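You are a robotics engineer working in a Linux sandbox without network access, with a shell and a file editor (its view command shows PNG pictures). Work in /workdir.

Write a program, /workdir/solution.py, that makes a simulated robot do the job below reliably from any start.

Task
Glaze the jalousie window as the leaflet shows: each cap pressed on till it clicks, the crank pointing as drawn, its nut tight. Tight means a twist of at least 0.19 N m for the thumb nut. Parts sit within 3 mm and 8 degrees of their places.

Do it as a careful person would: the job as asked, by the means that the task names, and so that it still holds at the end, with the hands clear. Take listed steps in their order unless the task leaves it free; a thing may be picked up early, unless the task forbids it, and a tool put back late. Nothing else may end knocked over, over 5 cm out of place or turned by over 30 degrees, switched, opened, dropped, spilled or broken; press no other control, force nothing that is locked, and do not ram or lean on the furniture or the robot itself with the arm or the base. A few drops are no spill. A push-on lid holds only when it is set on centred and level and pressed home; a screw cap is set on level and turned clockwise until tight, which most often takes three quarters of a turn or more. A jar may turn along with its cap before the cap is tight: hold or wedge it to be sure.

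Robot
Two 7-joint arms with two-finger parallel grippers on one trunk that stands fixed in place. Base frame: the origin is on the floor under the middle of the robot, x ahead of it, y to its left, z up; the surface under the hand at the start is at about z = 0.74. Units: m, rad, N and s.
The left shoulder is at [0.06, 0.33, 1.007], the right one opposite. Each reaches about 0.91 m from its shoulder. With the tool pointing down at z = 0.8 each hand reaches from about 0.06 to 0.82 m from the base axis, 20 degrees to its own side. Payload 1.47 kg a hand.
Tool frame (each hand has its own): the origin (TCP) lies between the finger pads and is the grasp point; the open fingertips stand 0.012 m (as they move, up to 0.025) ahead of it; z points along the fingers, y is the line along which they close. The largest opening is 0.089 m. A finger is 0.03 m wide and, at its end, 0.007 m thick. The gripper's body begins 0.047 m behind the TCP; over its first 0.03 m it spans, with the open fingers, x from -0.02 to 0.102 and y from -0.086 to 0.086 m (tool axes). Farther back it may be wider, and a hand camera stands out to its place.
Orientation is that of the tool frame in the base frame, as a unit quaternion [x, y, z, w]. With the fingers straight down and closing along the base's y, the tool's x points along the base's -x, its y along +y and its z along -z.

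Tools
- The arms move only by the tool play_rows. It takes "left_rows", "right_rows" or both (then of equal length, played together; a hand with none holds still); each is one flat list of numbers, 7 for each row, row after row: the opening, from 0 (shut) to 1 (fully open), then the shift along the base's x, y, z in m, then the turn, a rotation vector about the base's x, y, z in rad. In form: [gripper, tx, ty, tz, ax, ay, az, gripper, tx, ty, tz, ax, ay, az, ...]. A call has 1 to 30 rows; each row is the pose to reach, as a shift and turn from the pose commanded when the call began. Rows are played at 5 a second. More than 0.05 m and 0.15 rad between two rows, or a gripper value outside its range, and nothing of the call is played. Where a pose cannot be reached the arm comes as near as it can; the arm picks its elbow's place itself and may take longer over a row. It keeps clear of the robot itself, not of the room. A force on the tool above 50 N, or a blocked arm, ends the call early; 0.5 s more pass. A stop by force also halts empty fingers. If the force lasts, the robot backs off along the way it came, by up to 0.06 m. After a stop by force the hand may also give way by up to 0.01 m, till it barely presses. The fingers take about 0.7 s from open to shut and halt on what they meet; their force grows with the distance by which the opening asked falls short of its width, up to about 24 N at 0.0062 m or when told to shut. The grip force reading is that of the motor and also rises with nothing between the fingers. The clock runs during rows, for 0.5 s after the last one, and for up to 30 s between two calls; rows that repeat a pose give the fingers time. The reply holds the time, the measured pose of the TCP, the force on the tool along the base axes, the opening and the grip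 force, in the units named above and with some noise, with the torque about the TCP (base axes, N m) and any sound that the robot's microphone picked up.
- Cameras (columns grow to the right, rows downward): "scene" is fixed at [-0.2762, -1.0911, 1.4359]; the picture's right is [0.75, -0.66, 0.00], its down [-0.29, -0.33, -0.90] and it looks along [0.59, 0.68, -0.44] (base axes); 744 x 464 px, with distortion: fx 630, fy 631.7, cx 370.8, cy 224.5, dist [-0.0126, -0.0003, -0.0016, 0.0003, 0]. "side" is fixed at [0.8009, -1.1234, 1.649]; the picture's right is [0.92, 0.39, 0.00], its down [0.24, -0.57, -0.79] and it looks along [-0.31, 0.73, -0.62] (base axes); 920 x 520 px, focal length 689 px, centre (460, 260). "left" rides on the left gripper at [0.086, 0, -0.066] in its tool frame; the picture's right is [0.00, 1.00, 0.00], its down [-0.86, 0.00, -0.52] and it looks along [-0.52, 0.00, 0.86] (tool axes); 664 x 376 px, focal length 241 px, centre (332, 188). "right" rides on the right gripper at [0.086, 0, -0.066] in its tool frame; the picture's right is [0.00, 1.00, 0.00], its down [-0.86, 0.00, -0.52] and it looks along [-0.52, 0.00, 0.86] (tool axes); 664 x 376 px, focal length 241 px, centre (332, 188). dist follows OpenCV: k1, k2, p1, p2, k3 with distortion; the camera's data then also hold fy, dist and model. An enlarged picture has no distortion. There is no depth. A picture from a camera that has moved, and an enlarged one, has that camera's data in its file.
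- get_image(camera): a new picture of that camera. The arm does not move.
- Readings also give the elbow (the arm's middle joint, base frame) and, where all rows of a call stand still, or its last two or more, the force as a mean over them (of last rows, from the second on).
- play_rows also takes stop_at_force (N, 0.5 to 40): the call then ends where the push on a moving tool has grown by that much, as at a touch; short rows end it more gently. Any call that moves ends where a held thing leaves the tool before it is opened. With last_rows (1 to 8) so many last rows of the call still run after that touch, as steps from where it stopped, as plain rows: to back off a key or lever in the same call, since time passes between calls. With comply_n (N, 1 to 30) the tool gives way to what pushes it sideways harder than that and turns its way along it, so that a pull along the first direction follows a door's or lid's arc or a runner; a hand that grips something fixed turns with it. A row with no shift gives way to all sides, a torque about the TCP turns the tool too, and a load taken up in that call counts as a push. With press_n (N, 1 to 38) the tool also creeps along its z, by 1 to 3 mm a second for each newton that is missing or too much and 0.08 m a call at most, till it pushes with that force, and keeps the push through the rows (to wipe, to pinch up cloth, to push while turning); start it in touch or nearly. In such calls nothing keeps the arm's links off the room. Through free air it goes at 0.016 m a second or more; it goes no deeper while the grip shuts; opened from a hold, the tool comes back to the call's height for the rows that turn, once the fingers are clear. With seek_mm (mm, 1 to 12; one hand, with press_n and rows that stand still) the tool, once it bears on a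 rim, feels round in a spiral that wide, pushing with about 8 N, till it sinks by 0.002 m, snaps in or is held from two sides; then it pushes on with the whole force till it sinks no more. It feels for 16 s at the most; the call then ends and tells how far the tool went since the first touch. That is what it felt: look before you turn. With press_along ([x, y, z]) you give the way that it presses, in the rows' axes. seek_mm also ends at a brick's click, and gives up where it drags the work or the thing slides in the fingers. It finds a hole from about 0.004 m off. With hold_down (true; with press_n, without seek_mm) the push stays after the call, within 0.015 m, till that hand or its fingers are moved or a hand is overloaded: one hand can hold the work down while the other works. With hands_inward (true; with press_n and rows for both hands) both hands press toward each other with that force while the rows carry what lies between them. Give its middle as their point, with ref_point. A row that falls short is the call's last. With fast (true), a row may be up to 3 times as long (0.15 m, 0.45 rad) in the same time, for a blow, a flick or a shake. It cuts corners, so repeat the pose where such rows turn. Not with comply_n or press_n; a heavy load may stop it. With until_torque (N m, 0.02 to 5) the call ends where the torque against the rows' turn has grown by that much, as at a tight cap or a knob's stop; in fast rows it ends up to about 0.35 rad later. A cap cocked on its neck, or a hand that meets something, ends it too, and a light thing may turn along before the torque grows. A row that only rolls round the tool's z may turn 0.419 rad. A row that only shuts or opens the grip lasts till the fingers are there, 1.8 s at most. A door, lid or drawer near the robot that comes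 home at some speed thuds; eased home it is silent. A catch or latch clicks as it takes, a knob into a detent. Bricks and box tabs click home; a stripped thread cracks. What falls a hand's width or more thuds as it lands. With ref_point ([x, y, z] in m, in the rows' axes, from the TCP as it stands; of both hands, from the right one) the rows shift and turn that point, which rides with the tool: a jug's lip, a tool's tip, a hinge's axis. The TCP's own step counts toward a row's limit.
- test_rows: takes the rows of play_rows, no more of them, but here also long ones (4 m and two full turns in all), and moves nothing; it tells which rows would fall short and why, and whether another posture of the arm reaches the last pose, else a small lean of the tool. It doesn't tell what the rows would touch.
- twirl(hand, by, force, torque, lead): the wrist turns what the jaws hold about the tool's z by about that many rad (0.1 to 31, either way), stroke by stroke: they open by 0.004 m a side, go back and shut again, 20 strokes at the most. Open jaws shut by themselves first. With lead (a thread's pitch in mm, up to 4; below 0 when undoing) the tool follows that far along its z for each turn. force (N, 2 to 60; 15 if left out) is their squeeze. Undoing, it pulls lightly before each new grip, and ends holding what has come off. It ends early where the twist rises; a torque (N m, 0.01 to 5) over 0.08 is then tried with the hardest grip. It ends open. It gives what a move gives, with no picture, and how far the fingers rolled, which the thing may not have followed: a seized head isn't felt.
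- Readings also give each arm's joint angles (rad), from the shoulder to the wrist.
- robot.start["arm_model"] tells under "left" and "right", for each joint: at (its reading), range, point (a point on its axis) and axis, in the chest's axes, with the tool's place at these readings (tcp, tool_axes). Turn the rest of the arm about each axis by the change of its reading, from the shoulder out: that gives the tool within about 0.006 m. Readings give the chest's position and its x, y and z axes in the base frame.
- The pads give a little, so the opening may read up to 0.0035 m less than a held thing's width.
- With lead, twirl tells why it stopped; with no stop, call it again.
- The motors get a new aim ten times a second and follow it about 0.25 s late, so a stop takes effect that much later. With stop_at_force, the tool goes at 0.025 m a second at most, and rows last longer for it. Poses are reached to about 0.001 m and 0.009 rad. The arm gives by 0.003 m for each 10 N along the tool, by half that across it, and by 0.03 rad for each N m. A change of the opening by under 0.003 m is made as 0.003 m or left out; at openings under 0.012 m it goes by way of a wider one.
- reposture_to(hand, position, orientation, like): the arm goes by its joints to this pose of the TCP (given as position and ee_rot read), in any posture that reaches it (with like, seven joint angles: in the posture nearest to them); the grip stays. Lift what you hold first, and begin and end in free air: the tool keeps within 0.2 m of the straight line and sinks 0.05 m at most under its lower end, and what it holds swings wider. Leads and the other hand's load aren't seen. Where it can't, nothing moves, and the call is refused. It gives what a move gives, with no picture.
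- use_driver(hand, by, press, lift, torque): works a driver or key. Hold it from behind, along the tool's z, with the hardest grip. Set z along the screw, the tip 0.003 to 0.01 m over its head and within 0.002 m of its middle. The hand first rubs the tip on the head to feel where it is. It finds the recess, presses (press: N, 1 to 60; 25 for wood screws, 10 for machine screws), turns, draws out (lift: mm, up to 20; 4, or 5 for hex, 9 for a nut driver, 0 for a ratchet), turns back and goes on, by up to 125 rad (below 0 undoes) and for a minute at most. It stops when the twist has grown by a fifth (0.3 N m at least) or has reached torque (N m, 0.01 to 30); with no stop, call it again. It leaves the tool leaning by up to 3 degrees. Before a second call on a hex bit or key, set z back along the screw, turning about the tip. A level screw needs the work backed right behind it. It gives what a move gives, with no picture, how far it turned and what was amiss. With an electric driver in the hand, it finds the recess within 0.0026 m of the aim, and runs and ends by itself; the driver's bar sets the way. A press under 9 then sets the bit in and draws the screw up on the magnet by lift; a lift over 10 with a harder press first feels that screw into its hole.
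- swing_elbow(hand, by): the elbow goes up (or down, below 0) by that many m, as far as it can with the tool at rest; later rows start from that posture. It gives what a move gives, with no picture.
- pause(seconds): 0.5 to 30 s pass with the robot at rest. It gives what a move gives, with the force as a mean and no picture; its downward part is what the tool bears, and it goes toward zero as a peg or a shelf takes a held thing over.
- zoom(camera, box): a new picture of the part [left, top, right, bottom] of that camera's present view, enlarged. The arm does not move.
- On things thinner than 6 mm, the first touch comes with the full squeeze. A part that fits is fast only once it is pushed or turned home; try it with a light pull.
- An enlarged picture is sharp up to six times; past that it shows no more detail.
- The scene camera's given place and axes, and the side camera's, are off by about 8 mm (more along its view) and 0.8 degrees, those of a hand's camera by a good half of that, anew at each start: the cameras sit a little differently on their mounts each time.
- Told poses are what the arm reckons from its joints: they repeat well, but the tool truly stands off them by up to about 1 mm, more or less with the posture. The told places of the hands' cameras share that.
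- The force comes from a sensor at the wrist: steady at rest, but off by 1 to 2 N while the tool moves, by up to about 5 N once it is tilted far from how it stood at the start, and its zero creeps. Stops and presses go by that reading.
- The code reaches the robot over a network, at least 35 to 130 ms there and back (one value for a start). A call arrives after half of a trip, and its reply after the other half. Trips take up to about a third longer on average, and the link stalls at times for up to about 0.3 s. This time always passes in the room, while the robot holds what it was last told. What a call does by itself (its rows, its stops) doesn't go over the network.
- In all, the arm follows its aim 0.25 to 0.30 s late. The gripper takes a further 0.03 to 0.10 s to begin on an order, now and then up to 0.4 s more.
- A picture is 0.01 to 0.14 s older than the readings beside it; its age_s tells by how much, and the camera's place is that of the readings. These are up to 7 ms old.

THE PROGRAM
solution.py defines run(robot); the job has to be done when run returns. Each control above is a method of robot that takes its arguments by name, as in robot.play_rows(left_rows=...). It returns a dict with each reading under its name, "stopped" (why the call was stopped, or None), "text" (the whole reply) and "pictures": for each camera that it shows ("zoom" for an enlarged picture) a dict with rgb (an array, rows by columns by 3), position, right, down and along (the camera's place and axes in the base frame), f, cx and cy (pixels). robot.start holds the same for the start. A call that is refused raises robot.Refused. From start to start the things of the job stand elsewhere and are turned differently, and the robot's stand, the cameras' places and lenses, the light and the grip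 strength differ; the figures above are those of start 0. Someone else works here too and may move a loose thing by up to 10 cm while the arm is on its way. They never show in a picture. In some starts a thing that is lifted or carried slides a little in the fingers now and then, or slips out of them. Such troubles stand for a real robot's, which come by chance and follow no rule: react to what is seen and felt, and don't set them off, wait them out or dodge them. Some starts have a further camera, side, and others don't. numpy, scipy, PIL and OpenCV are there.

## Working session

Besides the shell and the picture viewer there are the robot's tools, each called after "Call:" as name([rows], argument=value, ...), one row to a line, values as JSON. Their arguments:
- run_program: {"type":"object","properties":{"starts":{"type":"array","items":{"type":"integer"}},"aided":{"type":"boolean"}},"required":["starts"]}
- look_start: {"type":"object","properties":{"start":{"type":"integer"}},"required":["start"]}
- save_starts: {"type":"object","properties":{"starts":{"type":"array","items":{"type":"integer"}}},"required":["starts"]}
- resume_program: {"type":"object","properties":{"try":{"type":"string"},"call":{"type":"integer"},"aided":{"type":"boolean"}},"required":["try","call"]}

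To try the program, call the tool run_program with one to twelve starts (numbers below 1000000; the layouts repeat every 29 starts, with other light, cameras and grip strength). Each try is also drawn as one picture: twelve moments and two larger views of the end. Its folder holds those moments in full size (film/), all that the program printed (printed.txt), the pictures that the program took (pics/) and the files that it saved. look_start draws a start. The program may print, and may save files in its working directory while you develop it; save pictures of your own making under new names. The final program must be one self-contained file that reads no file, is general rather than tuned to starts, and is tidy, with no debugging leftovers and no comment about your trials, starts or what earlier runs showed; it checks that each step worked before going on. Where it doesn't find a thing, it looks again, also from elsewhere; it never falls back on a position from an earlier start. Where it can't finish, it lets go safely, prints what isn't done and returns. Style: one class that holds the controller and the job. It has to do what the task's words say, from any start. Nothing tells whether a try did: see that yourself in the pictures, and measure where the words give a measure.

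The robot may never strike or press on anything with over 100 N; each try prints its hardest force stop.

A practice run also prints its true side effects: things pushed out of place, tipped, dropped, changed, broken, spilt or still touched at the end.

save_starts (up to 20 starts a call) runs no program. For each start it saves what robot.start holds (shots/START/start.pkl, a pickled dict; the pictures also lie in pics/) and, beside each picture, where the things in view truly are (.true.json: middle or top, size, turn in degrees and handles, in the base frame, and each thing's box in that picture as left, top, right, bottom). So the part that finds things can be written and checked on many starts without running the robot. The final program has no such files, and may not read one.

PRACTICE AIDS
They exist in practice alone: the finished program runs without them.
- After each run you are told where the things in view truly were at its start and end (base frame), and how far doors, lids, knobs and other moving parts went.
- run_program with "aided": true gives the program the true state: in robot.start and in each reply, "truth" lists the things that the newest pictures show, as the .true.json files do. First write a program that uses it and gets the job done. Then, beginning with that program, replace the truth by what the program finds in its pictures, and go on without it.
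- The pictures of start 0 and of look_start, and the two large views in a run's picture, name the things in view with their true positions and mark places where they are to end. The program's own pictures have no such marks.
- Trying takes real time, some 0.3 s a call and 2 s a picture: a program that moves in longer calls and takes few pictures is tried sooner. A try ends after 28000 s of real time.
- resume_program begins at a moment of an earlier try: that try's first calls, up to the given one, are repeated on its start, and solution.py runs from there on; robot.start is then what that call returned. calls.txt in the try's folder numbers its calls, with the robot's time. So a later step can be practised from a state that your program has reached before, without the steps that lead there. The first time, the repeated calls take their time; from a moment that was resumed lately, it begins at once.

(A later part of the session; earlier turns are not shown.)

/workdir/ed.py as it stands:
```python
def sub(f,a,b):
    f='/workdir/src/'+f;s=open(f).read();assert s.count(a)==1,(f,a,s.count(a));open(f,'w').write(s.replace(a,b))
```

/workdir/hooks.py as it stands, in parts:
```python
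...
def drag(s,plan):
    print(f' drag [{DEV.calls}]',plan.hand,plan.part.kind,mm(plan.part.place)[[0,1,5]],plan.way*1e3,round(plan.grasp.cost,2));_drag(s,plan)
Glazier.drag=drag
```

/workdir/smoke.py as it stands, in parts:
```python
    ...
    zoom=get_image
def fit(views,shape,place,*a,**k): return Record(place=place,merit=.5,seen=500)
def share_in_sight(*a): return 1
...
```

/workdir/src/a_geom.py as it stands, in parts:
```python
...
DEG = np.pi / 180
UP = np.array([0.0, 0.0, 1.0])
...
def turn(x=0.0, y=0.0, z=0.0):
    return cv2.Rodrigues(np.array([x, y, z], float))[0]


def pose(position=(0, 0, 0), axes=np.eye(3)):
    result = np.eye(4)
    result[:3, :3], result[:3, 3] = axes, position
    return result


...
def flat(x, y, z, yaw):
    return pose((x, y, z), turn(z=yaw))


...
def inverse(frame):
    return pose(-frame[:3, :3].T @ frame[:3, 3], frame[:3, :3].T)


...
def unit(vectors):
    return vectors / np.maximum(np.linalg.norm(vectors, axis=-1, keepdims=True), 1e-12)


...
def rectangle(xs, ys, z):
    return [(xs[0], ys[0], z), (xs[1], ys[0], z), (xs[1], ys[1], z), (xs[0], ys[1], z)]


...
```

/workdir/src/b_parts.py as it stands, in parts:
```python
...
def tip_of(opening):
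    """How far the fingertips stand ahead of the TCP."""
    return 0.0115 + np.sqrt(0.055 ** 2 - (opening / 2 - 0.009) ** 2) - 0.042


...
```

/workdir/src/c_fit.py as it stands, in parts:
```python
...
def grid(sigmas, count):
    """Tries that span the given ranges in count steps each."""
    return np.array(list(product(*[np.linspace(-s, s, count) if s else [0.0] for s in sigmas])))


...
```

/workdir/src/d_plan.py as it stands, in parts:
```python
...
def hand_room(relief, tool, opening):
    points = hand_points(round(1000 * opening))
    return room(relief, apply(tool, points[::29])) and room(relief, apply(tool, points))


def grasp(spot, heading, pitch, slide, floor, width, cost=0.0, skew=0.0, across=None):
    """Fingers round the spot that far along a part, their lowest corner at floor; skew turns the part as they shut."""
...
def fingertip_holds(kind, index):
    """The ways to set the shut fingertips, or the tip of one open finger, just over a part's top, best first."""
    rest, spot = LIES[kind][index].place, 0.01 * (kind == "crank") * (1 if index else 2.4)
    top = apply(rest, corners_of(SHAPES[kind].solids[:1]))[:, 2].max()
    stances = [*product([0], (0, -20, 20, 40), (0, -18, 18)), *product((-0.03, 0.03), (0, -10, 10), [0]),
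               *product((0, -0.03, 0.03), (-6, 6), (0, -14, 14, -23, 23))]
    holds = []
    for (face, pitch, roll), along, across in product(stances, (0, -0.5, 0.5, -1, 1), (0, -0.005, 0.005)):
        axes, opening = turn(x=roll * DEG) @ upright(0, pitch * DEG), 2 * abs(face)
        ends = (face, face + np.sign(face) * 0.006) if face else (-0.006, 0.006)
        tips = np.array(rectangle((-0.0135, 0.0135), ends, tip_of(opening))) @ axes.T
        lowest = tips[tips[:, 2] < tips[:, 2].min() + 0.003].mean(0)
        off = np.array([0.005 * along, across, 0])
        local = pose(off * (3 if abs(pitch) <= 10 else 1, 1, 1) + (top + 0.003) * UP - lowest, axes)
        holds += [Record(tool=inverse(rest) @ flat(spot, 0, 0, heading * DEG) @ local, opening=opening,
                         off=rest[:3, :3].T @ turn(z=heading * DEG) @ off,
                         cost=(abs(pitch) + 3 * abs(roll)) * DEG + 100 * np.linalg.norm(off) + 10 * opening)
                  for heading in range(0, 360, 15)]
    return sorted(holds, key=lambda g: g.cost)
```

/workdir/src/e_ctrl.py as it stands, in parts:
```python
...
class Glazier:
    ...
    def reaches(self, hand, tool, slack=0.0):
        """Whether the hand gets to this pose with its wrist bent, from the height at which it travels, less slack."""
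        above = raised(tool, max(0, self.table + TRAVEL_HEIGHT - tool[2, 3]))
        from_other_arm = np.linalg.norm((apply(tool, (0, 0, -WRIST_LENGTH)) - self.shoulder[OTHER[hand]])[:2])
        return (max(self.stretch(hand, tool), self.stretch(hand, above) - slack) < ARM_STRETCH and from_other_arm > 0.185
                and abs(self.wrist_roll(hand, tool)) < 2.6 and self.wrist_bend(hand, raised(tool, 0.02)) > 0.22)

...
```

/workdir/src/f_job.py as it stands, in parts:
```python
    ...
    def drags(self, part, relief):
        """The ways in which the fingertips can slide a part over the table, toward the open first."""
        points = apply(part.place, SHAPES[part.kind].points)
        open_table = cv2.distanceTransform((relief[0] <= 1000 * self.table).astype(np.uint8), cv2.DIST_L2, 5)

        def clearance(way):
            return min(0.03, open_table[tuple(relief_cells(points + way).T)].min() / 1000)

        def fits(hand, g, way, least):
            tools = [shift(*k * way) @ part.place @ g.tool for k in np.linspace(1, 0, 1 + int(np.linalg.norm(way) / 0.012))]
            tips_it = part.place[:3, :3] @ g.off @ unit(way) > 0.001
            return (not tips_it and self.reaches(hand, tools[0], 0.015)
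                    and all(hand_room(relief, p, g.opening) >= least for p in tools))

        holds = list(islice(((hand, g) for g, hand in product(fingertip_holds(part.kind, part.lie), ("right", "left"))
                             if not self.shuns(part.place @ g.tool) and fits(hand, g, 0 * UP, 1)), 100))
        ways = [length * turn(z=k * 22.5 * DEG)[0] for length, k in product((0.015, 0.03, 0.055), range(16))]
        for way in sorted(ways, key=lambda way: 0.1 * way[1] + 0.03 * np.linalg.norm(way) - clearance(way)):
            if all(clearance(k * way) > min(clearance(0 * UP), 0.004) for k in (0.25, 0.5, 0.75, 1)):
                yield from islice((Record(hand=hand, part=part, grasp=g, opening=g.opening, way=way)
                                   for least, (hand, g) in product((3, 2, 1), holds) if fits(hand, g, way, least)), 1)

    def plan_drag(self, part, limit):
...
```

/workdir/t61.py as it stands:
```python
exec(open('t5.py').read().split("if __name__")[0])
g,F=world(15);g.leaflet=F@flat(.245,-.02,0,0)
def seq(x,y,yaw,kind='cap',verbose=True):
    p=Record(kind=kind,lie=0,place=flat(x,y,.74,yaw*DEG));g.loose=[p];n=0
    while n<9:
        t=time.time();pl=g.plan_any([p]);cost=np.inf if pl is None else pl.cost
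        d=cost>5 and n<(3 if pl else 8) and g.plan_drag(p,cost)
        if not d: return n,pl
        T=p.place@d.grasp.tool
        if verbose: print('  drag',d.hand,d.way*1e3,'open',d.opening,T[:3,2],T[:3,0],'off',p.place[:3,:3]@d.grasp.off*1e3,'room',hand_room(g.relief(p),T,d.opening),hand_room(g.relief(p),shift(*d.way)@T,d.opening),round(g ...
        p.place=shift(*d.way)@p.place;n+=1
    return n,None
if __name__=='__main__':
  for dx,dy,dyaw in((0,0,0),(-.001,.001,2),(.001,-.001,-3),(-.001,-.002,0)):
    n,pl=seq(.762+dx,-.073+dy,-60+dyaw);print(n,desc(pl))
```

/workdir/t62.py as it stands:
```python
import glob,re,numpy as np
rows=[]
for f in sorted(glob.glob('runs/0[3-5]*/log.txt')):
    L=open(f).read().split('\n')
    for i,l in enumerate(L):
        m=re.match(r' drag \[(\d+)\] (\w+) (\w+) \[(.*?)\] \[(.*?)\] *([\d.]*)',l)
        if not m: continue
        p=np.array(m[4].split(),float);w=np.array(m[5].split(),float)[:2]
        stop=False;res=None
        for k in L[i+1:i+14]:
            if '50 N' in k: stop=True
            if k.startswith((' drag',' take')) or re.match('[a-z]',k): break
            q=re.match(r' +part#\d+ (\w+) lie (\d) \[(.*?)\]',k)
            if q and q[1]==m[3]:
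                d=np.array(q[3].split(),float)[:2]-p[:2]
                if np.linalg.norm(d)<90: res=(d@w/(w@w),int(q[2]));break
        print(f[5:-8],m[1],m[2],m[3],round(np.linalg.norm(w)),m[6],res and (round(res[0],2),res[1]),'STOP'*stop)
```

```bash
cd /workdir; export OMP_NUM_THREADS=1 OPENBLAS_NUM_THREADS=1; grep -n "def grid" -A6 src/a_geom.py; cp -r src old/src_056; cat > e1.py <<'E'
from ed import sub
sub('d_plan.py','''    """The ways to set the shut fingertips, or the tip of one open finger, just over a part's top, best first."""
''','''    """The ways to set the shut fingertips, or the tip of one open finger, just over a part's top, best first.

    With each go the points, from the middle of the top, at which the fingers will bear on it.
    """
''')
sub('d_plan.py','''        ends = (face, face + np.sign(face) * 0.006) if face else (-0.006, 0.006)
        tips = np.array(rectangle((-0.0135, 0.0135), ends, tip_of(opening))) @ axes.T
        lowest = tips[tips[:, 2] < tips[:, 2].min() + 0.003].mean(0)
        off = np.array([0.005 * along, across, 0])
        local = pose(off * (3 if abs(pitch) <= 10 else 1, 1, 1) + (top + 0.003) * UP - lowest, axes)
        holds += [Record(tool=inverse(rest) @ flat(spot, 0, 0, heading * DEG) @ local, opening=opening,
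                         off=rest[:3, :3].T @ turn(z=heading * DEG) @ off,
                         cost=(abs(pitch) + 3 * abs(roll)) * DEG + 100 * np.linalg.norm(off) + 10 * opening)
                  for heading in range(0, 360, 15)]
''','''        corners, tips = ((grid([0.0135, 0.003 if face else 0.006, 0], count) + (0, 1.1 * face, tip_of(opening))) @ axes.T
                         for count in (2, 12))
        lowest = corners[corners[:, 2] < corners[:, 2].min() + 0.003].mean(0)
        off = np.array([along * (0.015 if abs(pitch) <= 10 else 0.005), across, 0]) - lowest
        over = [tip for tip in tips + off if np.hypot(*tip[:2]) < 0.01]
        if len(over) > 10:
            bearing = np.array([tip * (1, 1, 0) for tip in over if tip[2] < np.min(over, axis=0)[2] + 0.0003])
            local = pose(off + (top + 0.003) * UP, axes)
            holds += [Record(tool=inverse(rest) @ flat(spot, 0, 0, heading * DEG) @ local, opening=opening,
                             bearing=bearing @ turn(z=-heading * DEG) @ rest[:3, :3],
                             cost=(abs(pitch) + 3 * abs(roll)) * DEG + 0.5 * np.hypot(along, 200 * across) + 10 * opening)
                      for heading in range(0, 360, 15)]
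''')
sub('f_job.py','''            tips_it = part.place[:3, :3] @ g.off @ unit(way) > 0.001
            return (not tips_it and self.reaches(hand, tools[0], 0.015)
                    and all(hand_room(relief, p, g.opening) >= least for p in tools))
''','''            return self.reaches(hand, tools[0], 0.015) and all(hand_room(relief, p, g.opening) >= least for p in tools)

        def trails(g, way):
            return -(g.bearing @ part.place[:3, :3].T @ unit(way)).min()
''')
sub('f_job.py','''                                   for least, (hand, g) in product((3, 2, 1), holds) if fits(hand, g, way, least)), 1)
''','''                                   for lag, least, (hand, g) in product((0.0045, 0), (3, 2, 1), holds)
                                   if trails(g, way) > lag and fits(hand, g, way, least)), 1)
''')
sub('f_job.py','''        """The ways in which the fingertips can slide a part over the table, toward the open first."""
''','''        """The ways in which the fingertips can slide a part over the table, toward the open first.

        The farther behind its middle they bear on the part, the less it tends to tip over.
        """
''')
E
python3 e1.py; sed -i "s/'off',p.place\[:3,:3\]@d.grasp.off\*1e3/'lag',round(-(d.grasp.bearing@p.place[:3,:3].T@unit(d.way)).min()*1e3,1),round(d.grasp.cost,2)/" t61.py; time python3 t61.py
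```

```text
  drag right [21.213 21.213  0.   ] open 0.06 [ 0.285  0.284 -0.915] [-0.841  0.533 -0.096] lag 4.7 2.62 room 1 3 0.613 4.9
  drag right [ 10.607 -10.607   0.   ] open 0.06 [ 0.285  0.284 -0.915] [-0.841  0.533 -0.096] lag 4.7 2.41 room 1 3 0.63 4.9
  drag right [ 27.716 -11.481   0.   ] open 0 [ 0.349  0.201 -0.915] [-0.674  0.732 -0.096] lag 5.3 1.56 room 1 2 0.613 5.4
3 right cost 7.7 pitch 30 slide 4 w 23 across 27 open 35 head 42
  drag right [15.  0.  0.] open 0 [ 0.211  0.226 -0.951] [-0.731  0.682 -0.   ] lag 1.0 1.5 room 1 1 0.613 3.5
  drag right [ 27.716 -11.481   0.   ] open 0.06 [ 0.341  0.213 -0.915] [-0.699  0.708 -0.096] lag 3.6 2.47 room 1 3 0.615 5.2
  drag right [  0. -15.   0.] open 0 [ 0.327  0.1   -0.94 ] [0.899 0.275 0.342] lag 6.5 0.6 room 3 3 0.635 3.1
3 right cost 6.9 pitch 20 slide 8 w 23 across 29 open 43 head 10
  drag right [30.  0.  0.] open 0 [ 0.23   0.207 -0.951] [-0.669  0.743 -0.   ] lag 0.3 1.5 room 1 3 0.611 4.1
  drag right [ 11.481 -27.716   0.   ] open 0 [ 0.275  0.14  -0.951] [-0.454  0.891 -0.   ] lag 6.0 1.19 room 2 3 0.628 3.4
  drag right [ 21.048 -50.813   0.   ] open 0 [ 0.275  0.14  -0.951] [ 0.454 -0.891  0.   ] lag 6.0 1.19 room 3 3 0.631 2.2
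3 right cost 1.8 pitch 20 slide -4 w 23 across 23 open 37 head 27
  drag right [21.213 21.213  0.   ] open 0.06 [ 0.285  0.284 -0.915] [-0.841  0.533 -0.096] lag 4.7 2.62 room 1 3 0.611 3.2
  drag right [ 11.481 -27.716   0.   ] open 0 [ 0.151  0.422 -0.894] [0.867 0.378 0.325] lag 4.6 1.85 room 1 1 0.634 5.4
  drag right [27.716 11.481  0.   ] open 0 [ 0.342  0.29  -0.894] [ 0.94  -0.106  0.325] lag 1.9 1.79 room 1 3 0.606 4.0
3 right cost 5.0 pitch 30 slide 0 w 23 across 27 open 35 head 42
real	0m50.315s
user	0m49.820s
sys	0m0.103s
```

```bash
cd /workdir; export OMP_NUM_THREADS=1 OPENBLAS_NUM_THREADS=1; cat > e1.py <<'E'
from ed import sub
sub('f_job.py','''                                   for lag, least, (hand, g) in product((0.0045, 0), (3, 2, 1), holds)
''','''                                   for (least, lag), (hand, g) in product(demands, holds)
''')
sub('f_job.py','''        ways = [length''','''        demands = ((3, 0.008), (2, 0.008), (2, 0.0045), (2, 0), (1, 0.0045), (1, 0))
        ways = [length''')
E
python3 e1.py; time python3 t61.py
python3 - <<'E'
import re
s=open('/workdir/smoke.py').read()
s=s.replace("def fit(views,shape,place,*a,**k): return Record(place=place,merit=.5,seen=500)","_ref=[None]\ndef fit(views,shape,place,*a,**k):\n    y=sys._getframe(1).f_locals.get('yaw',0) if sys._getframe(1).f_code.co_name=='<genexpr>' else 0\n    return Record(place=place,merit=.5-abs(y),seen=500)")
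open('/workdir/smoke.py','w').write(s)
s=open('/workdir/hooks.py').read()
s=s.replace("round(plan.grasp.cost,2));_drag","round(plan.grasp.cost,2),'lag',round(-(plan.grasp.bearing@plan.part.place[:3,:3].T@unit(plan.way)).min()*1e3,1),'wedge',round((plan.part.place@plan.grasp.tool)[:3,2]@unit(plan.way),2));_drag")
open('/workdir/hooks.py','w').write(s)
s=open('/workdir/t62.py').read()
s=s.replace("runs/0[3-5]*/log.txt'","runs/'+__import__('sys').argv[1]+'*/log.txt'").replace("m[6],res and","l.split(']')[-1],res and")
open('/workdir/t62.py','w').write(s)
E
python3 smoke.py 0 1 3 2>&1 | tail -20; ./mk.sh full.py
```

```text
  drag right [21.213 21.213  0.   ] open 0.06 [ 0.285  0.284 -0.915] [-0.841  0.533 -0.096] lag 4.7 2.62 room 1 3 0.613 4.7
  drag right [ 10.607 -10.607   0.   ] open 0.06 [ 0.285  0.284 -0.915] [-0.841  0.533 -0.096] lag 4.7 2.41 room 1 3 0.63 4.3
  drag right [ 27.716 -11.481   0.   ] open 0 [ 0.349  0.201 -0.915] [-0.674  0.732 -0.096] lag 5.3 1.56 room 1 2 0.613 4.8
3 right cost 7.7 pitch 30 slide 4 w 23 across 27 open 35 head 42
  drag right [15.  0.  0.] open 0 [ 0.211  0.226 -0.951] [-0.731  0.682 -0.   ] lag 1.0 1.5 room 1 1 0.613 3.0
  drag right [ 27.716 -11.481   0.   ] open 0.06 [ 0.341  0.213 -0.915] [-0.699  0.708 -0.096] lag 3.6 2.47 room 1 3 0.615 4.5
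  drag right [  0. -15.   0.] open 0 [ 0.29   0.181 -0.94 ] [0.797 0.498 0.342] lag 9.2 1.06 room 2 2 0.638 2.7
3 right cost 6.9 pitch 20 slide 8 w 23 across 29 open 43 head 10
  drag right [30.  0.  0.] open 0 [ 0.23   0.207 -0.951] [-0.669  0.743 -0.   ] lag 0.3 1.5 room 1 3 0.611 3.5
  drag right [ 11.481 -27.716   0.   ] open 0 [ 0.275  0.14  -0.951] [-0.454  0.891 -0.   ] lag 6.0 1.19 room 2 3 0.628 3.1
  drag right [ 21.048 -50.813   0.   ] open 0 [ 0.335  0.071 -0.94 ] [0.919 0.195 0.342] lag 8.2 0.91 room 3 2 0.631 1.9
3 right cost 1.8 pitch 20 slide -4 w 23 across 23 open 37 head 27
  drag right [21.213 21.213  0.   ] open 0.06 [ 0.285  0.284 -0.915] [-0.841  0.533 -0.096] lag 4.7 2.62 room 1 3 0.611 3.0
  drag right [ 11.481 -27.716   0.   ] open 0 [ 0.151  0.422 -0.894] [0.867 0.378 0.325] lag 4.6 1.85 room 1 1 0.634 5.1
  drag right [27.716 11.481  0.   ] open 0 [ 0.342  0.29  -0.894] [ 0.94  -0.106  0.325] lag 1.9 1.79 room 1 3 0.606 3.6
3 right cost 5.0 pitch 30 slide 0 w 23 across 27 open 35 head 42
  set down cap right [-0.095 -0.34 ]
The window is glazed.
0 calls 238
  set down cap right [-0.035 -0.26 ]
  set down crank right [ 0.009 -0.285]
  set down cap right [-0.035 -0.32 ]
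  drag cap
  set down cap right [ 0.105 -0.26 ]
The window is glazed.
1 calls 248
  set down crank right [-0.081 -0.354]
  set down cap right [ 0.025 -0.26 ]
  set down cap right [-0.135 -0.26 ]
  set down cap right [-0.015 -0.32 ]
  drag cap
  set down cap right [ 0.065 -0.36 ]
  drag cap
  set down cap right [ 0.145 -0.26 ]
The window is glazed.
3 calls 274
1940 solution.py
real	0m45.001s
user	0m44.886s
sys	0m0.092s
```

Call:
run_program(starts=[23,48,45,73,50,52,102,69,122,148,156,117])

```text
start 23: the program ran to its end; ended at 803 s after 572 calls; force stops 0; side effects: none; picture: runs/063_start23/film.png
truly, at the start (base frame, m): green slat middle [0.459, 0.571, 0.798], turned -81.0 degrees; green slat middle [0.471, 0.492, 0.798], turned -81.0 degrees; frosted slat middle [0.453, 0.61, 0.798], turned -81.0 degrees; frosted slat middle [0.465, 0.531, 0.798], turned -81.0 degrees; window crank middle [0.505, 0.12, 0.757], turned -28.0 degrees; clip cap middle [0.638, 0.026, 0.748], turned -171.0 degrees; clip cap middle [0.553, -0.17, 0.748], turned 16.0 degrees; clip cap middle [0.53, 0.046, 0.748], turned -67.0 degrees; clip cap middle [0.408, -0.239, 0.748], turned 58.0 degrees; clip cap middle [0.619, 0.177, 0.748], turned 85.0 degrees; clip cap middle [0.429, 0.016, 0.748], turned -48.0 degrees; clip cap middle [0.615, -0.182, 0.748], turned 116.0 degrees; clip cap middle [0.578, -0.274, 0.748], turned -6.0 degrees; thumb nut middle [0.322, -0.058, 0.747], turned -70.0 degrees; slat holder middle [0.462, 0.551, 0.76], turned -81.0 degrees; leaflet middle [0.807, 0.08, 0.873], turned -91.0 degrees
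truly, at the end (base frame, m): green slat middle [0.466, 0.272, 0.804], turned -90.0 degrees; green slat middle [0.465, 0.361, 0.804], turned -90.0 degrees; frosted slat middle [0.466, 0.093, 0.804], turned -90.0 degrees; frosted slat middle [0.465, 0.183, 0.804], turned -90.0 degrees; window crank middle [0.385, 0.0, 0.813], turned -30.0 degrees; clip cap middle [0.359, 0.093, 0.863], turned 91.0 degrees; clip cap middle [0.571, 0.271, 0.863], turned 90.0 degrees; clip cap middle [0.571, 0.093, 0.863], turned -90.0 degrees; clip cap middle [0.571, 0.36, 0.863], turned 90.0 degrees; clip cap middle [0.359, 0.271, 0.863], turned 90.0 degrees; clip cap middle [0.359, 0.36, 0.863], turned -90.0 degrees; clip cap middle [0.359, 0.182, 0.863], turned 90.0 degrees; clip cap middle [0.571, 0.182, 0.863], turned -90.0 degrees; thumb nut middle [0.36, 0.015, 0.815], turned -76.0 degrees; slat holder middle [0.462, 0.551, 0.76], turned -82.0 degrees
real 1120

start 48: the program ran to its end; ended at 814 s after 556 calls; force stops 0; side effects: none; picture: runs/063_start48/film.png
truly, at the start (base frame, m): green slat middle [0.508, 0.828, 0.798], turned -102.0 degrees; green slat middle [0.491, 0.75, 0.798], turned -102.0 degrees; frosted slat middle [0.516, 0.867, 0.798], turned -102.0 degrees; frosted slat middle [0.499, 0.789, 0.798], turned -102.0 degrees; window crank middle [0.544, 0.012, 0.757], turned 142.0 degrees; clip cap middle [0.563, 0.304, 0.748], turned -1.0 degrees; clip cap middle [0.641, -0.044, 0.748], turned 8.0 degrees; clip cap middle [0.447, -0.035, 0.748], turned -122.0 degrees; clip cap middle [0.604, 0.168, 0.748], turned -99.0 degrees; clip cap middle [0.427, 0.455, 0.748], turned 100.0 degrees; clip cap middle [0.418, 0.066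, 0.748], turned -73.0 degrees; clip cap middle [0.335, 0.053, 0.748], turned -111.0 degrees; clip cap middle [0.566, 0.418, 0.748], turned 108.0 degrees; thumb nut middle [0.622, 0.25, 0.747], turned 63.0 degrees; leaflet middle [0.733, 0.517, 0.873], turned -91.0 degrees
truly, at the end (base frame, m): green slat middle [0.416, 0.52, 0.804], turned -90.0 degrees; green slat middle [0.415, 0.61, 0.804], turned -90.0 degrees; frosted slat middle [0.416, 0.343, 0.804], turned -90.0 degrees; frosted slat middle [0.416, 0.432, 0.804], turned -90.0 degrees; window crank middle [0.335, 0.25, 0.813], turned -31.0 degrees; clip cap middle [0.309, 0.432, 0.863], turned 90.0 degrees; clip cap middle [0.521, 0.521, 0.863], turned 90.0 degrees; clip cap middle [0.521, 0.343, 0.863], turned -90.0 degrees; clip cap middle [0.309, 0.61, 0.863], turned 90.0 degrees; clip cap middle [0.309, 0.343, 0.863], turned 90.0 degrees; clip cap middle [0.521, 0.61, 0.863], turned -91.0 degrees; clip cap middle [0.521, 0.432, 0.863], turned -90.0 degrees; clip cap middle [0.309, 0.521, 0.863], turned -90.0 degrees; thumb nut middle [0.31, 0.265, 0.815], turned 124.0 degrees; leaflet middle [0.733, 0.517, 0.873], turned -91.0 degrees
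real 1146

start 45: the program ran to its end; ended at 1157 s after 821 calls; force stops 0; side effects: jl nut on the floor; picture: runs/063_start45/film.png
truly, at the start (base frame, m): green slat middle [0.52, 0.3, 0.798], turned -82.0 degrees; green slat middle [0.531, 0.221, 0.798], turned -82.0 degrees; frosted slat middle [0.514, 0.34, 0.798], turned -82.0 degrees; frosted slat middle [0.526, 0.261, 0.798], turned -82.0 degrees; window crank middle [0.781, -0.451, 0.757], turned 95.0 degrees; clip cap middle [0.442, -0.386, 0.748], turned 43.0 degrees; clip cap middle [0.499, -0.124, 0.748], turned 177.0 degrees; clip cap middle [0.571, -0.013, 0.748], turned -110.0 degrees; clip cap middle [0.619, -0.334, 0.748], turned 148.0 degrees; clip cap middle [0.723, -0.364, 0.748], turned 3.0 degrees; clip cap middle [0.44, -0.182, 0.748], turned 44.0 degrees; clip cap middle [0.559, -0.389, 0.748], turned -8.0 degrees; clip cap middle [0.535, -0.214, 0.748], turned 173.0 degrees; thumb nut middle [0.455, -0.449, 0.747], turned 120.0 degrees; slat holder middle [0.523, 0.28, 0.76], turned -82.0 degrees
truly, at the end (base frame, m): green slat middle [0.515, 0.021, 0.804], turned -90.0 degrees; green slat middle [0.516, 0.11, 0.804], turned -90.0 degrees; frosted slat middle [0.516, -0.158, 0.804], turned -90.0 degrees; frosted slat middle [0.515, -0.069, 0.804], turned -90.0 degrees; window crank middle [0.436, -0.251, 0.811], turned -30.0 degrees; clip cap middle [0.621, 0.11, 0.863], turned -90.0 degrees; clip cap middle [0.621, 0.021, 0.863], turned 90.0 degrees; clip cap middle [0.409, 0.021, 0.863], turned -90.0 degrees; clip cap middle [0.621, -0.068, 0.863], turned 91.0 degrees; clip cap middle [0.621, -0.157, 0.863], turned -90.0 degrees; clip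 cap middle [0.409, -0.157, 0.863], turned 90.0 degrees; clip cap middle [0.409, 0.11, 0.863], turned -90.0 degrees; clip cap middle [0.409, -0.068, 0.863], turned 90.0 degrees; thumb nut middle [-0.428, -0.602, 0.007], turned -92.0 degrees; slat holder middle [0.523, 0.28, 0.76], turned -82.0 degrees
real 1460

start 73: the program ran to its end; ended at 979 s after 639 calls; force stops 0; side effects: none; picture: runs/063_start73/film.png
truly, at the start (base frame, m): green slat middle [0.704, 0.32, 0.798], turned -83.0 degrees; green slat middle [0.713, 0.241, 0.798], turned -83.0 degrees; frosted slat middle [0.699, 0.36, 0.798], turned -83.0 degrees; frosted slat middle [0.709, 0.281, 0.798], turned -83.0 degrees; window crank middle [0.635, -0.478, 0.757], turned -99.0 degrees; clip cap middle [0.692, -0.113, 0.748], turned 4.0 degrees; clip cap middle [0.651, -0.154, 0.748], turned 152.0 degrees; clip cap middle [0.762, -0.073, 0.748], turned -150.0 degrees; clip cap middle [0.693, -0.468, 0.748], turned -58.0 degrees; clip cap middle [0.577, -0.098, 0.748], turned 75.0 degrees; clip cap middle [0.764, -0.198, 0.748], turned 54.0 degrees; clip cap middle [0.67, -0.592, 0.748], turned -129.0 degrees; clip cap middle [0.745, -0.411, 0.748], turned -176.0 degrees; thumb nut middle [0.627, -0.374, 0.747], turned 32.0 degrees
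truly, at the end (base frame, m): green slat middle [0.616, 0.021, 0.804], turned -90.0 degrees; green slat middle [0.616, 0.11, 0.804], turned -90.0 degrees; frosted slat middle [0.615, -0.157, 0.804], turned -90.0 degrees; frosted slat middle [0.614, -0.068, 0.804], turned -90.0 degrees; window crank middle [0.535, -0.25, 0.813], turned -31.0 degrees; clip cap middle [0.509, -0.157, 0.863], turned 90.0 degrees; clip cap middle [0.721, -0.157, 0.863], turned 90.0 degrees; clip cap middle [0.509, -0.068, 0.863], turned -90.0 degrees; clip cap middle [0.721, 0.11, 0.863], turned -90.0 degrees; clip cap middle [0.509, 0.11, 0.863], turned -90.0 degrees; clip cap middle [0.509, 0.021, 0.863], turned -90.0 degrees; clip cap middle [0.721, 0.021, 0.863], turned -90.0 degrees; clip cap middle [0.721, -0.068, 0.863], turned -90.0 degrees; thumb nut middle [0.51, -0.235, 0.815], turned 25.0 degrees
real 1313

start 50: the program ran to its end; ended at 813 s after 555 calls; force stops 0; side effects: none; picture: runs/063_start50/film.png
truly, at the start (base frame, m): green slat middle [0.638, 0.465, 0.798], turned -62.0 degrees; green slat middle [0.675, 0.394, 0.798], turned -62.0 degrees; frosted slat middle [0.619, 0.5, 0.798], turned -62.0 degrees; frosted slat middle [0.656, 0.43, 0.798], turned -62.0 degrees; window crank middle [0.76, -0.061, 0.757], turned 130.0 degrees; clip cap middle [0.607, -0.007, 0.748], turned 109.0 degrees; clip cap middle [0.754, -0.204, 0.748], turned -85.0 degrees; clip cap middle [0.614, -0.192, 0.748], turned -137.0 degrees; clip cap middle [0.736, -0.291, 0.748], turned 151.0 degrees; clip cap middle [0.629, -0.267, 0.748], turned -16.0 degrees; clip cap middle [0.473, -0.164, 0.748], turned 106.0 degrees; clip cap middle [0.493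, -0.018, 0.748], turned -150.0 degrees; clip cap middle [0.748, -0.168, 0.748], turned -92.0 degrees; thumb nut middle [0.547, -0.016, 0.747], turned 50.0 degrees
truly, at the end (base frame, m): green slat middle [0.565, 0.17, 0.804], turned -90.0 degrees; green slat middle [0.566, 0.259, 0.804], turned -90.0 degrees; frosted slat middle [0.565, -0.008, 0.804], turned -90.0 degrees; frosted slat middle [0.565, 0.081, 0.804], turned -90.0 degrees; window crank middle [0.485, -0.1, 0.813], turned -30.0 degrees; clip cap middle [0.459, 0.26, 0.863], turned 90.0 degrees; clip cap middle [0.459, 0.082, 0.863], turned -90.0 degrees; clip cap middle [0.671, 0.26, 0.863], turned -90.0 degrees; clip cap middle [0.671, 0.082, 0.863], turned 89.0 degrees; clip cap middle [0.671, -0.007, 0.863], turned -90.0 degrees; clip cap middle [0.459, -0.007, 0.863], turned 91.0 degrees; clip cap middle [0.671, 0.171, 0.863], turned -90.0 degrees; clip cap middle [0.459, 0.171, 0.863], turned -89.0 degrees; thumb nut middle [0.46, -0.085, 0.815], turned 118.0 degrees; slat holder middle [0.647, 0.447, 0.76], turned -62.0 degrees
real 1140

start 52: the program ran to its end; ended at 950 s after 638 calls; force stops 0; side effects: none; picture: runs/063_start52/film.png
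truly, at the start (base frame, m): green slat middle [0.459, 0.571, 0.798], turned -81.0 degrees; green slat middle [0.471, 0.492, 0.798], turned -81.0 degrees; frosted slat middle [0.453, 0.61, 0.798], turned -81.0 degrees; frosted slat middle [0.465, 0.531, 0.798], turned -81.0 degrees; window crank middle [0.505, 0.12, 0.757], turned -28.0 degrees; clip cap middle [0.638, 0.026, 0.748], turned -171.0 degrees; clip cap middle [0.553, -0.17, 0.748], turned 16.0 degrees; clip cap middle [0.53, 0.046, 0.748], turned -67.0 degrees; clip cap middle [0.408, -0.239, 0.748], turned 58.0 degrees; clip cap middle [0.619, 0.177, 0.748], turned 85.0 degrees; clip cap middle [0.429, 0.016, 0.748], turned -48.0 degrees; clip cap middle [0.615, -0.182, 0.748], turned 116.0 degrees; clip cap middle [0.578, -0.275, 0.748], turned -6.0 degrees; thumb nut middle [0.322, -0.058, 0.747], turned -70.0 degrees; slat holder middle [0.462, 0.551, 0.76], turned -81.0 degrees
truly, at the end (base frame, m): green slat middle [0.465, 0.271, 0.804], turned -90.0 degrees; green slat middle [0.466, 0.36, 0.804], turned -90.0 degrees; frosted slat middle [0.465, 0.093, 0.804], turned -90.0 degrees; frosted slat middle [0.465, 0.182, 0.804], turned -90.0 degrees; window crank middle [0.385, 0.0, 0.813], turned -30.0 degrees; clip cap middle [0.571, 0.093, 0.863], turned 90.0 degrees; clip cap middle [0.571, 0.271, 0.863], turned 90.0 degrees; clip cap middle [0.359, 0.093, 0.863], turned 90.0 degrees; clip cap middle [0.571, 0.36, 0.863], turned 90.0 degrees; clip cap middle [0.359, 0.271, 0.863], turned 89.0 degrees; clip cap middle [0.359, 0.36, 0.863], turned -90.0 degrees; clip cap middle [0.359, 0.182, 0.863], turned 90.0 degrees; clip cap middle [0.571, 0.182, 0.863], turned -90.0 degrees;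 thumb nut middle [0.36, 0.015, 0.815], turned -68.0 degrees; slat holder middle [0.462, 0.552, 0.76], turned -81.0 degrees
real 1332

start 102: the program ran to its end; ended at 925 s after 580 calls; force stops 0; side effects: none; picture: runs/063_start102/film.png
truly, at the start (base frame, m): green slat middle [0.704, 0.321, 0.798], turned -83.0 degrees; green slat middle [0.713, 0.241, 0.798], turned -83.0 degrees; frosted slat middle [0.699, 0.36, 0.798], turned -83.0 degrees; frosted slat middle [0.709, 0.281, 0.798], turned -83.0 degrees; window crank middle [0.635, -0.478, 0.757], turned -99.0 degrees; clip cap middle [0.692, -0.112, 0.748], turned 4.0 degrees; clip cap middle [0.651, -0.154, 0.748], turned 152.0 degrees; clip cap middle [0.762, -0.073, 0.748], turned -150.0 degrees; clip cap middle [0.693, -0.467, 0.748], turned -58.0 degrees; clip cap middle [0.577, -0.098, 0.748], turned 75.0 degrees; clip cap middle [0.764, -0.198, 0.748], turned 54.0 degrees; clip cap middle [0.67, -0.592, 0.748], turned -129.0 degrees; clip cap middle [0.746, -0.411, 0.748], turned -176.0 degrees; thumb nut middle [0.627, -0.374, 0.747], turned 32.0 degrees; slat holder middle [0.706, 0.301, 0.76], turned -83.0 degrees
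truly, at the end (base frame, m): green slat middle [0.616, 0.021, 0.804], turned -90.0 degrees; green slat middle [0.615, 0.11, 0.804], turned -90.0 degrees; frosted slat middle [0.616, -0.158, 0.804], turned -90.0 degrees; frosted slat middle [0.616, -0.068, 0.804], turned -90.0 degrees; window crank middle [0.535, -0.25, 0.813], turned -31.0 degrees; clip cap middle [0.509, -0.157, 0.863], turned -90.0 degrees; clip cap middle [0.721, -0.157, 0.863], turned 90.0 degrees; clip cap middle [0.509, -0.068, 0.863], turned -90.0 degrees; clip cap middle [0.721, 0.11, 0.863], turned -91.0 degrees; clip cap middle [0.509, 0.11, 0.863], turned -90.0 degrees; clip cap middle [0.509, 0.021, 0.863], turned -90.0 degrees; clip cap middle [0.721, -0.068, 0.863], turned -90.0 degrees; clip cap middle [0.721, 0.021, 0.863], turned -90.0 degrees; thumb nut middle [0.51, -0.235, 0.815], turned 12.0 degrees
real 1289

start 69: the program ran to its end; ended at 859 s after 589 calls; force stops 0; side effects: none; picture: runs/063_start69/film.png
truly, at the start (base frame, m): green slat middle [0.735, 0.32, 0.798], turned -64.0 degrees; green slat middle [0.771, 0.248, 0.798], turned -64.0 degrees; frosted slat middle [0.717, 0.355, 0.798], turned -64.0 degrees; frosted slat middle [0.753, 0.284, 0.798], turned -64.0 degrees; window crank middle [0.568, -0.039, 0.757], turned 50.0 degrees; clip cap middle [0.723, -0.354, 0.748], turned -137.0 degrees; clip cap middle [0.643, -0.093, 0.748], turned -113.0 degrees; clip cap middle [0.484, -0.298, 0.748], turned 179.0 degrees; clip cap middle [0.773, -0.243, 0.748], turned -110.0 degrees; clip cap middle [0.811, -0.102, 0.748], turned -21.0 degrees; clip cap middle [0.664, -0.587, 0.748], turned 180.0 degrees; clip cap middle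 [0.693, -0.226, 0.748], turned -163.0 degrees; clip cap middle [0.641, -0.291, 0.748], turned 78.0 degrees; thumb nut middle [0.49, -0.513, 0.747], turned 95.0 degrees
truly, at the end (base frame, m): green slat middle [0.616, 0.021, 0.804], turned -90.0 degrees; green slat middle [0.616, 0.109, 0.804], turned -90.0 degrees; frosted slat middle [0.616, -0.158, 0.804], turned -90.0 degrees; frosted slat middle [0.615, -0.068, 0.804], turned -90.0 degrees; window crank middle [0.535, -0.25, 0.813], turned -30.0 degrees; clip cap middle [0.721, 0.11, 0.863], turned -90.0 degrees; clip cap middle [0.721, -0.068, 0.863], turned 90.0 degrees; clip cap middle [0.509, -0.068, 0.863], turned 90.0 degrees; clip cap middle [0.509, 0.11, 0.863], turned -90.0 degrees; clip cap middle [0.509, 0.021, 0.863], turned -90.0 degrees; clip cap middle [0.721, 0.021, 0.863], turned -91.0 degrees; clip cap middle [0.721, -0.157, 0.863], turned -90.0 degrees; clip cap middle [0.509, -0.157, 0.863], turned 90.0 degrees; thumb nut middle [0.51, -0.235, 0.815], turned 68.0 degrees
real 1244

start 122: the program ran to its end; ended at 844 s after 575 calls; force stops 0; side effects: none; picture: runs/063_start122/film.png
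truly, at the start (base frame, m): green slat middle [0.659, 0.412, 0.798], turned -90.0 degrees; green slat middle [0.659, 0.332, 0.798], turned -90.0 degrees; frosted slat middle [0.659, 0.452, 0.798], turned -90.0 degrees; frosted slat middle [0.659, 0.372, 0.798], turned -90.0 degrees; window crank middle [0.451, -0.218, 0.757], turned 65.0 degrees; clip cap middle [0.656, -0.036, 0.748], turned -32.0 degrees; clip cap middle [0.786, -0.052, 0.748], turned -145.0 degrees; clip cap middle [0.676, -0.318, 0.748], turned 118.0 degrees; clip cap middle [0.549, -0.059, 0.748], turned -111.0 degrees; clip cap middle [0.417, -0.336, 0.748], turned 146.0 degrees; clip cap middle [0.588, -0.207, 0.748], turned 168.0 degrees; clip cap middle [0.68, -0.193, 0.748], turned -92.0 degrees; clip cap middle [0.599, -0.113, 0.748], turned 36.0 degrees; thumb nut middle [0.739, -0.198, 0.747], turned 161.0 degrees
truly, at the end (base frame, m): green slat middle [0.566, 0.121, 0.804], turned -90.0 degrees; green slat middle [0.565, 0.21, 0.804], turned -90.0 degrees; frosted slat middle [0.565, -0.057, 0.804], turned -90.0 degrees; frosted slat middle [0.565, 0.033, 0.804], turned -90.0 degrees; window crank middle [0.485, -0.15, 0.813], turned -30.0 degrees; clip cap middle [0.671, -0.057, 0.863], turned -90.0 degrees; clip cap middle [0.459, 0.21, 0.863], turned 90.0 degrees; clip cap middle [0.671, 0.032, 0.863], turned 90.0 degrees; clip cap middle [0.459, 0.121, 0.863], turned 90.0 degrees; clip cap middle [0.671, 0.21, 0.863], turned 91.0 degrees; clip cap middle [0.459, 0.032, 0.863], turned 90.0 degrees; clip cap middle [0.459, -0.057, 0.863], turned -90.0 degrees; clip cap middle [0.671, 0.121, 0.863], turned -90.0 degrees; thumb nut middle [0.46, -0.135, 0.815], turned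 176.0 degrees
real 1183

start 148: the program ran to its end; ended at 956 s after 639 calls; force stops 0; side effects: none; picture: runs/063_start148/film.png
truly, at the start (base frame, m): green slat middle [0.529, 0.464, 0.798], turned -97.0 degrees; green slat middle [0.519, 0.384, 0.798], turned -97.0 degrees; frosted slat middle [0.534, 0.503, 0.798], turned -97.0 degrees; frosted slat middle [0.524, 0.424, 0.798], turned -97.0 degrees; window crank middle [0.632, 0.106, 0.757], turned 38.0 degrees; clip cap middle [0.737, -0.049, 0.748], turned -58.0 degrees; clip cap middle [0.54, -0.167, 0.748], turned 18.0 degrees; clip cap middle [0.771, -0.097, 0.748], turned 126.0 degrees; clip cap middle [0.649, -0.209, 0.748], turned -11.0 degrees; clip cap middle [0.54, 0.029, 0.748], turned 117.0 degrees; clip cap middle [0.489, -0.012, 0.748], turned -52.0 degrees; clip cap middle [0.643, -0.051, 0.748], turned 18.0 degrees; clip cap middle [0.488, -0.208, 0.748], turned -143.0 degrees; thumb nut middle [0.579, -0.283, 0.747], turned 138.0 degrees; slat holder middle [0.526, 0.444, 0.76], turned -97.0 degrees
truly, at the end (base frame, m): green slat middle [0.566, 0.171, 0.804], turned -90.0 degrees; green slat middle [0.566, 0.26, 0.804], turned -90.0 degrees; frosted slat middle [0.565, -0.007, 0.804], turned -90.0 degrees; frosted slat middle [0.565, 0.082, 0.804], turned -90.0 degrees; window crank middle [0.485, -0.1, 0.813], turned -31.0 degrees; clip cap middle [0.671, 0.171, 0.863], turned 90.0 degrees; clip cap middle [0.459, 0.171, 0.863], turned 90.0 degrees; clip cap middle [0.459, 0.082, 0.863], turned 90.0 degrees; clip cap middle [0.671, -0.007, 0.863], turned 90.0 degrees; clip cap middle [0.459, -0.007, 0.863], turned 90.0 degrees; clip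 cap middle [0.671, 0.082, 0.863], turned 90.0 degrees; clip cap middle [0.459, 0.26, 0.863], turned -90.0 degrees; clip cap middle [0.671, 0.26, 0.863], turned -90.0 degrees; thumb nut middle [0.46, -0.085, 0.815], turned 125.0 degrees; slat holder middle [0.526, 0.444, 0.76], turned -97.0 degrees
real 1383

start 156: the program ran to its end; ended at 845 s after 583 calls; force stops 0; side effects: none; picture: runs/063_start156/film.png
truly, at the start (base frame, m): green slat middle [0.735, 0.32, 0.798], turned -64.0 degrees; green slat middle [0.77, 0.248, 0.798], turned -64.0 degrees; frosted slat middle [0.717, 0.356, 0.798], turned -64.0 degrees; frosted slat middle [0.753, 0.284, 0.798], turned -64.0 degrees; window crank middle [0.568, -0.039, 0.757], turned 50.0 degrees; clip cap middle [0.723, -0.354, 0.748], turned -137.0 degrees; clip cap middle [0.643, -0.093, 0.748], turned -113.0 degrees; clip cap middle [0.484, -0.298, 0.748], turned 179.0 degrees; clip cap middle [0.773, -0.243, 0.748], turned -110.0 degrees; clip cap middle [0.811, -0.101, 0.748], turned -21.0 degrees; clip cap middle [0.665, -0.587, 0.748], turned 180.0 degrees; clip cap middle [0.693, -0.226, 0.748], turned -163.0 degrees; clip cap middle [0.641, -0.291, 0.748], turned 78.0 degrees; thumb nut middle [0.49, -0.513, 0.747], turned 95.0 degrees
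truly, at the end (base frame, m): green slat middle [0.615, 0.021, 0.804], turned -90.0 degrees; green slat middle [0.616, 0.11, 0.804], turned -90.0 degrees; frosted slat middle [0.615, -0.157, 0.804], turned -90.0 degrees; frosted slat middle [0.615, -0.068, 0.804], turned -90.0 degrees; window crank middle [0.535, -0.249, 0.813], turned -30.0 degrees; clip cap middle [0.721, 0.11, 0.863], turned -91.0 degrees; clip cap middle [0.509, 0.021, 0.863], turned -90.0 degrees; clip cap middle [0.509, -0.068, 0.863], turned 90.0 degrees; clip cap middle [0.509, 0.11, 0.863], turned -90.0 degrees; clip cap middle [0.721, -0.157, 0.863], turned -90.0 degrees; clip cap middle [0.721, 0.021, 0.863], turned -90.0 degrees; clip cap middle [0.721, -0.068, 0.863], turned 90.0 degrees; clip cap middle [0.509, -0.157, 0.863], turned 90.0 degrees; thumb nut middle [0.51, -0.235, 0.815], turned 83.0 degrees
real 1200

start 117: the program ran to its end; ended at 847 s after 581 calls; force stops 0; side effects: none; picture: runs/063_start117/film.png
truly, at the start (base frame, m): green slat middle [0.559, 0.491, 0.798], turned -113.0 degrees; green slat middle [0.527, 0.417, 0.798], turned -113.0 degrees; frosted slat middle [0.575, 0.527, 0.798], turned -113.0 degrees; frosted slat middle [0.543, 0.454, 0.798], turned -113.0 degrees; window crank middle [0.465, 0.207, 0.757], turned 173.0 degrees; clip cap middle [0.413, -0.024, 0.748], turned 153.0 degrees; clip cap middle [0.662, -0.294, 0.748], turned -124.0 degrees; clip cap middle [0.506, 0.081, 0.748], turned 70.0 degrees; clip cap middle [0.31, -0.155, 0.748], turned 55.0 degrees; clip cap middle [0.442, -0.219, 0.748], turned 173.0 degrees; clip cap middle [0.586, -0.181, 0.748], turned -4.0 degrees; clip cap middle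 [0.569, -0.001, 0.748], turned -89.0 degrees; clip cap middle [0.684, -0.249, 0.748], turned 158.0 degrees; thumb nut middle [0.302, -0.234, 0.747], turned -103.0 degrees
truly, at the end (base frame, m): green slat middle [0.415, 0.22, 0.804], turned -90.0 degrees; green slat middle [0.414, 0.309, 0.804], turned -90.0 degrees; frosted slat middle [0.415, 0.043, 0.804], turned -90.0 degrees; frosted slat middle [0.416, 0.132, 0.804], turned -90.0 degrees; window crank middle [0.335, -0.05, 0.813], turned -30.0 degrees; clip cap middle [0.309, 0.132, 0.863], turned 90.0 degrees; clip cap middle [0.309, 0.31, 0.863], turned -90.0 degrees; clip cap middle [0.309, 0.043, 0.863], turned 90.0 degrees; clip cap middle [0.521, 0.31, 0.863], turned 90.0 degrees; clip cap middle [0.521, 0.043, 0.863], turned 90.0 degrees; clip cap middle [0.521, 0.132, 0.863], turned -90.0 degrees; clip cap middle [0.309, 0.221, 0.863], turned -90.0 degrees; clip cap middle [0.521, 0.221, 0.863], turned 90.0 degrees; thumb nut middle [0.31, -0.035, 0.815], turned -125.0 degrees; slat holder middle [0.551, 0.472, 0.76], turned -113.0 degrees
real 1276
```

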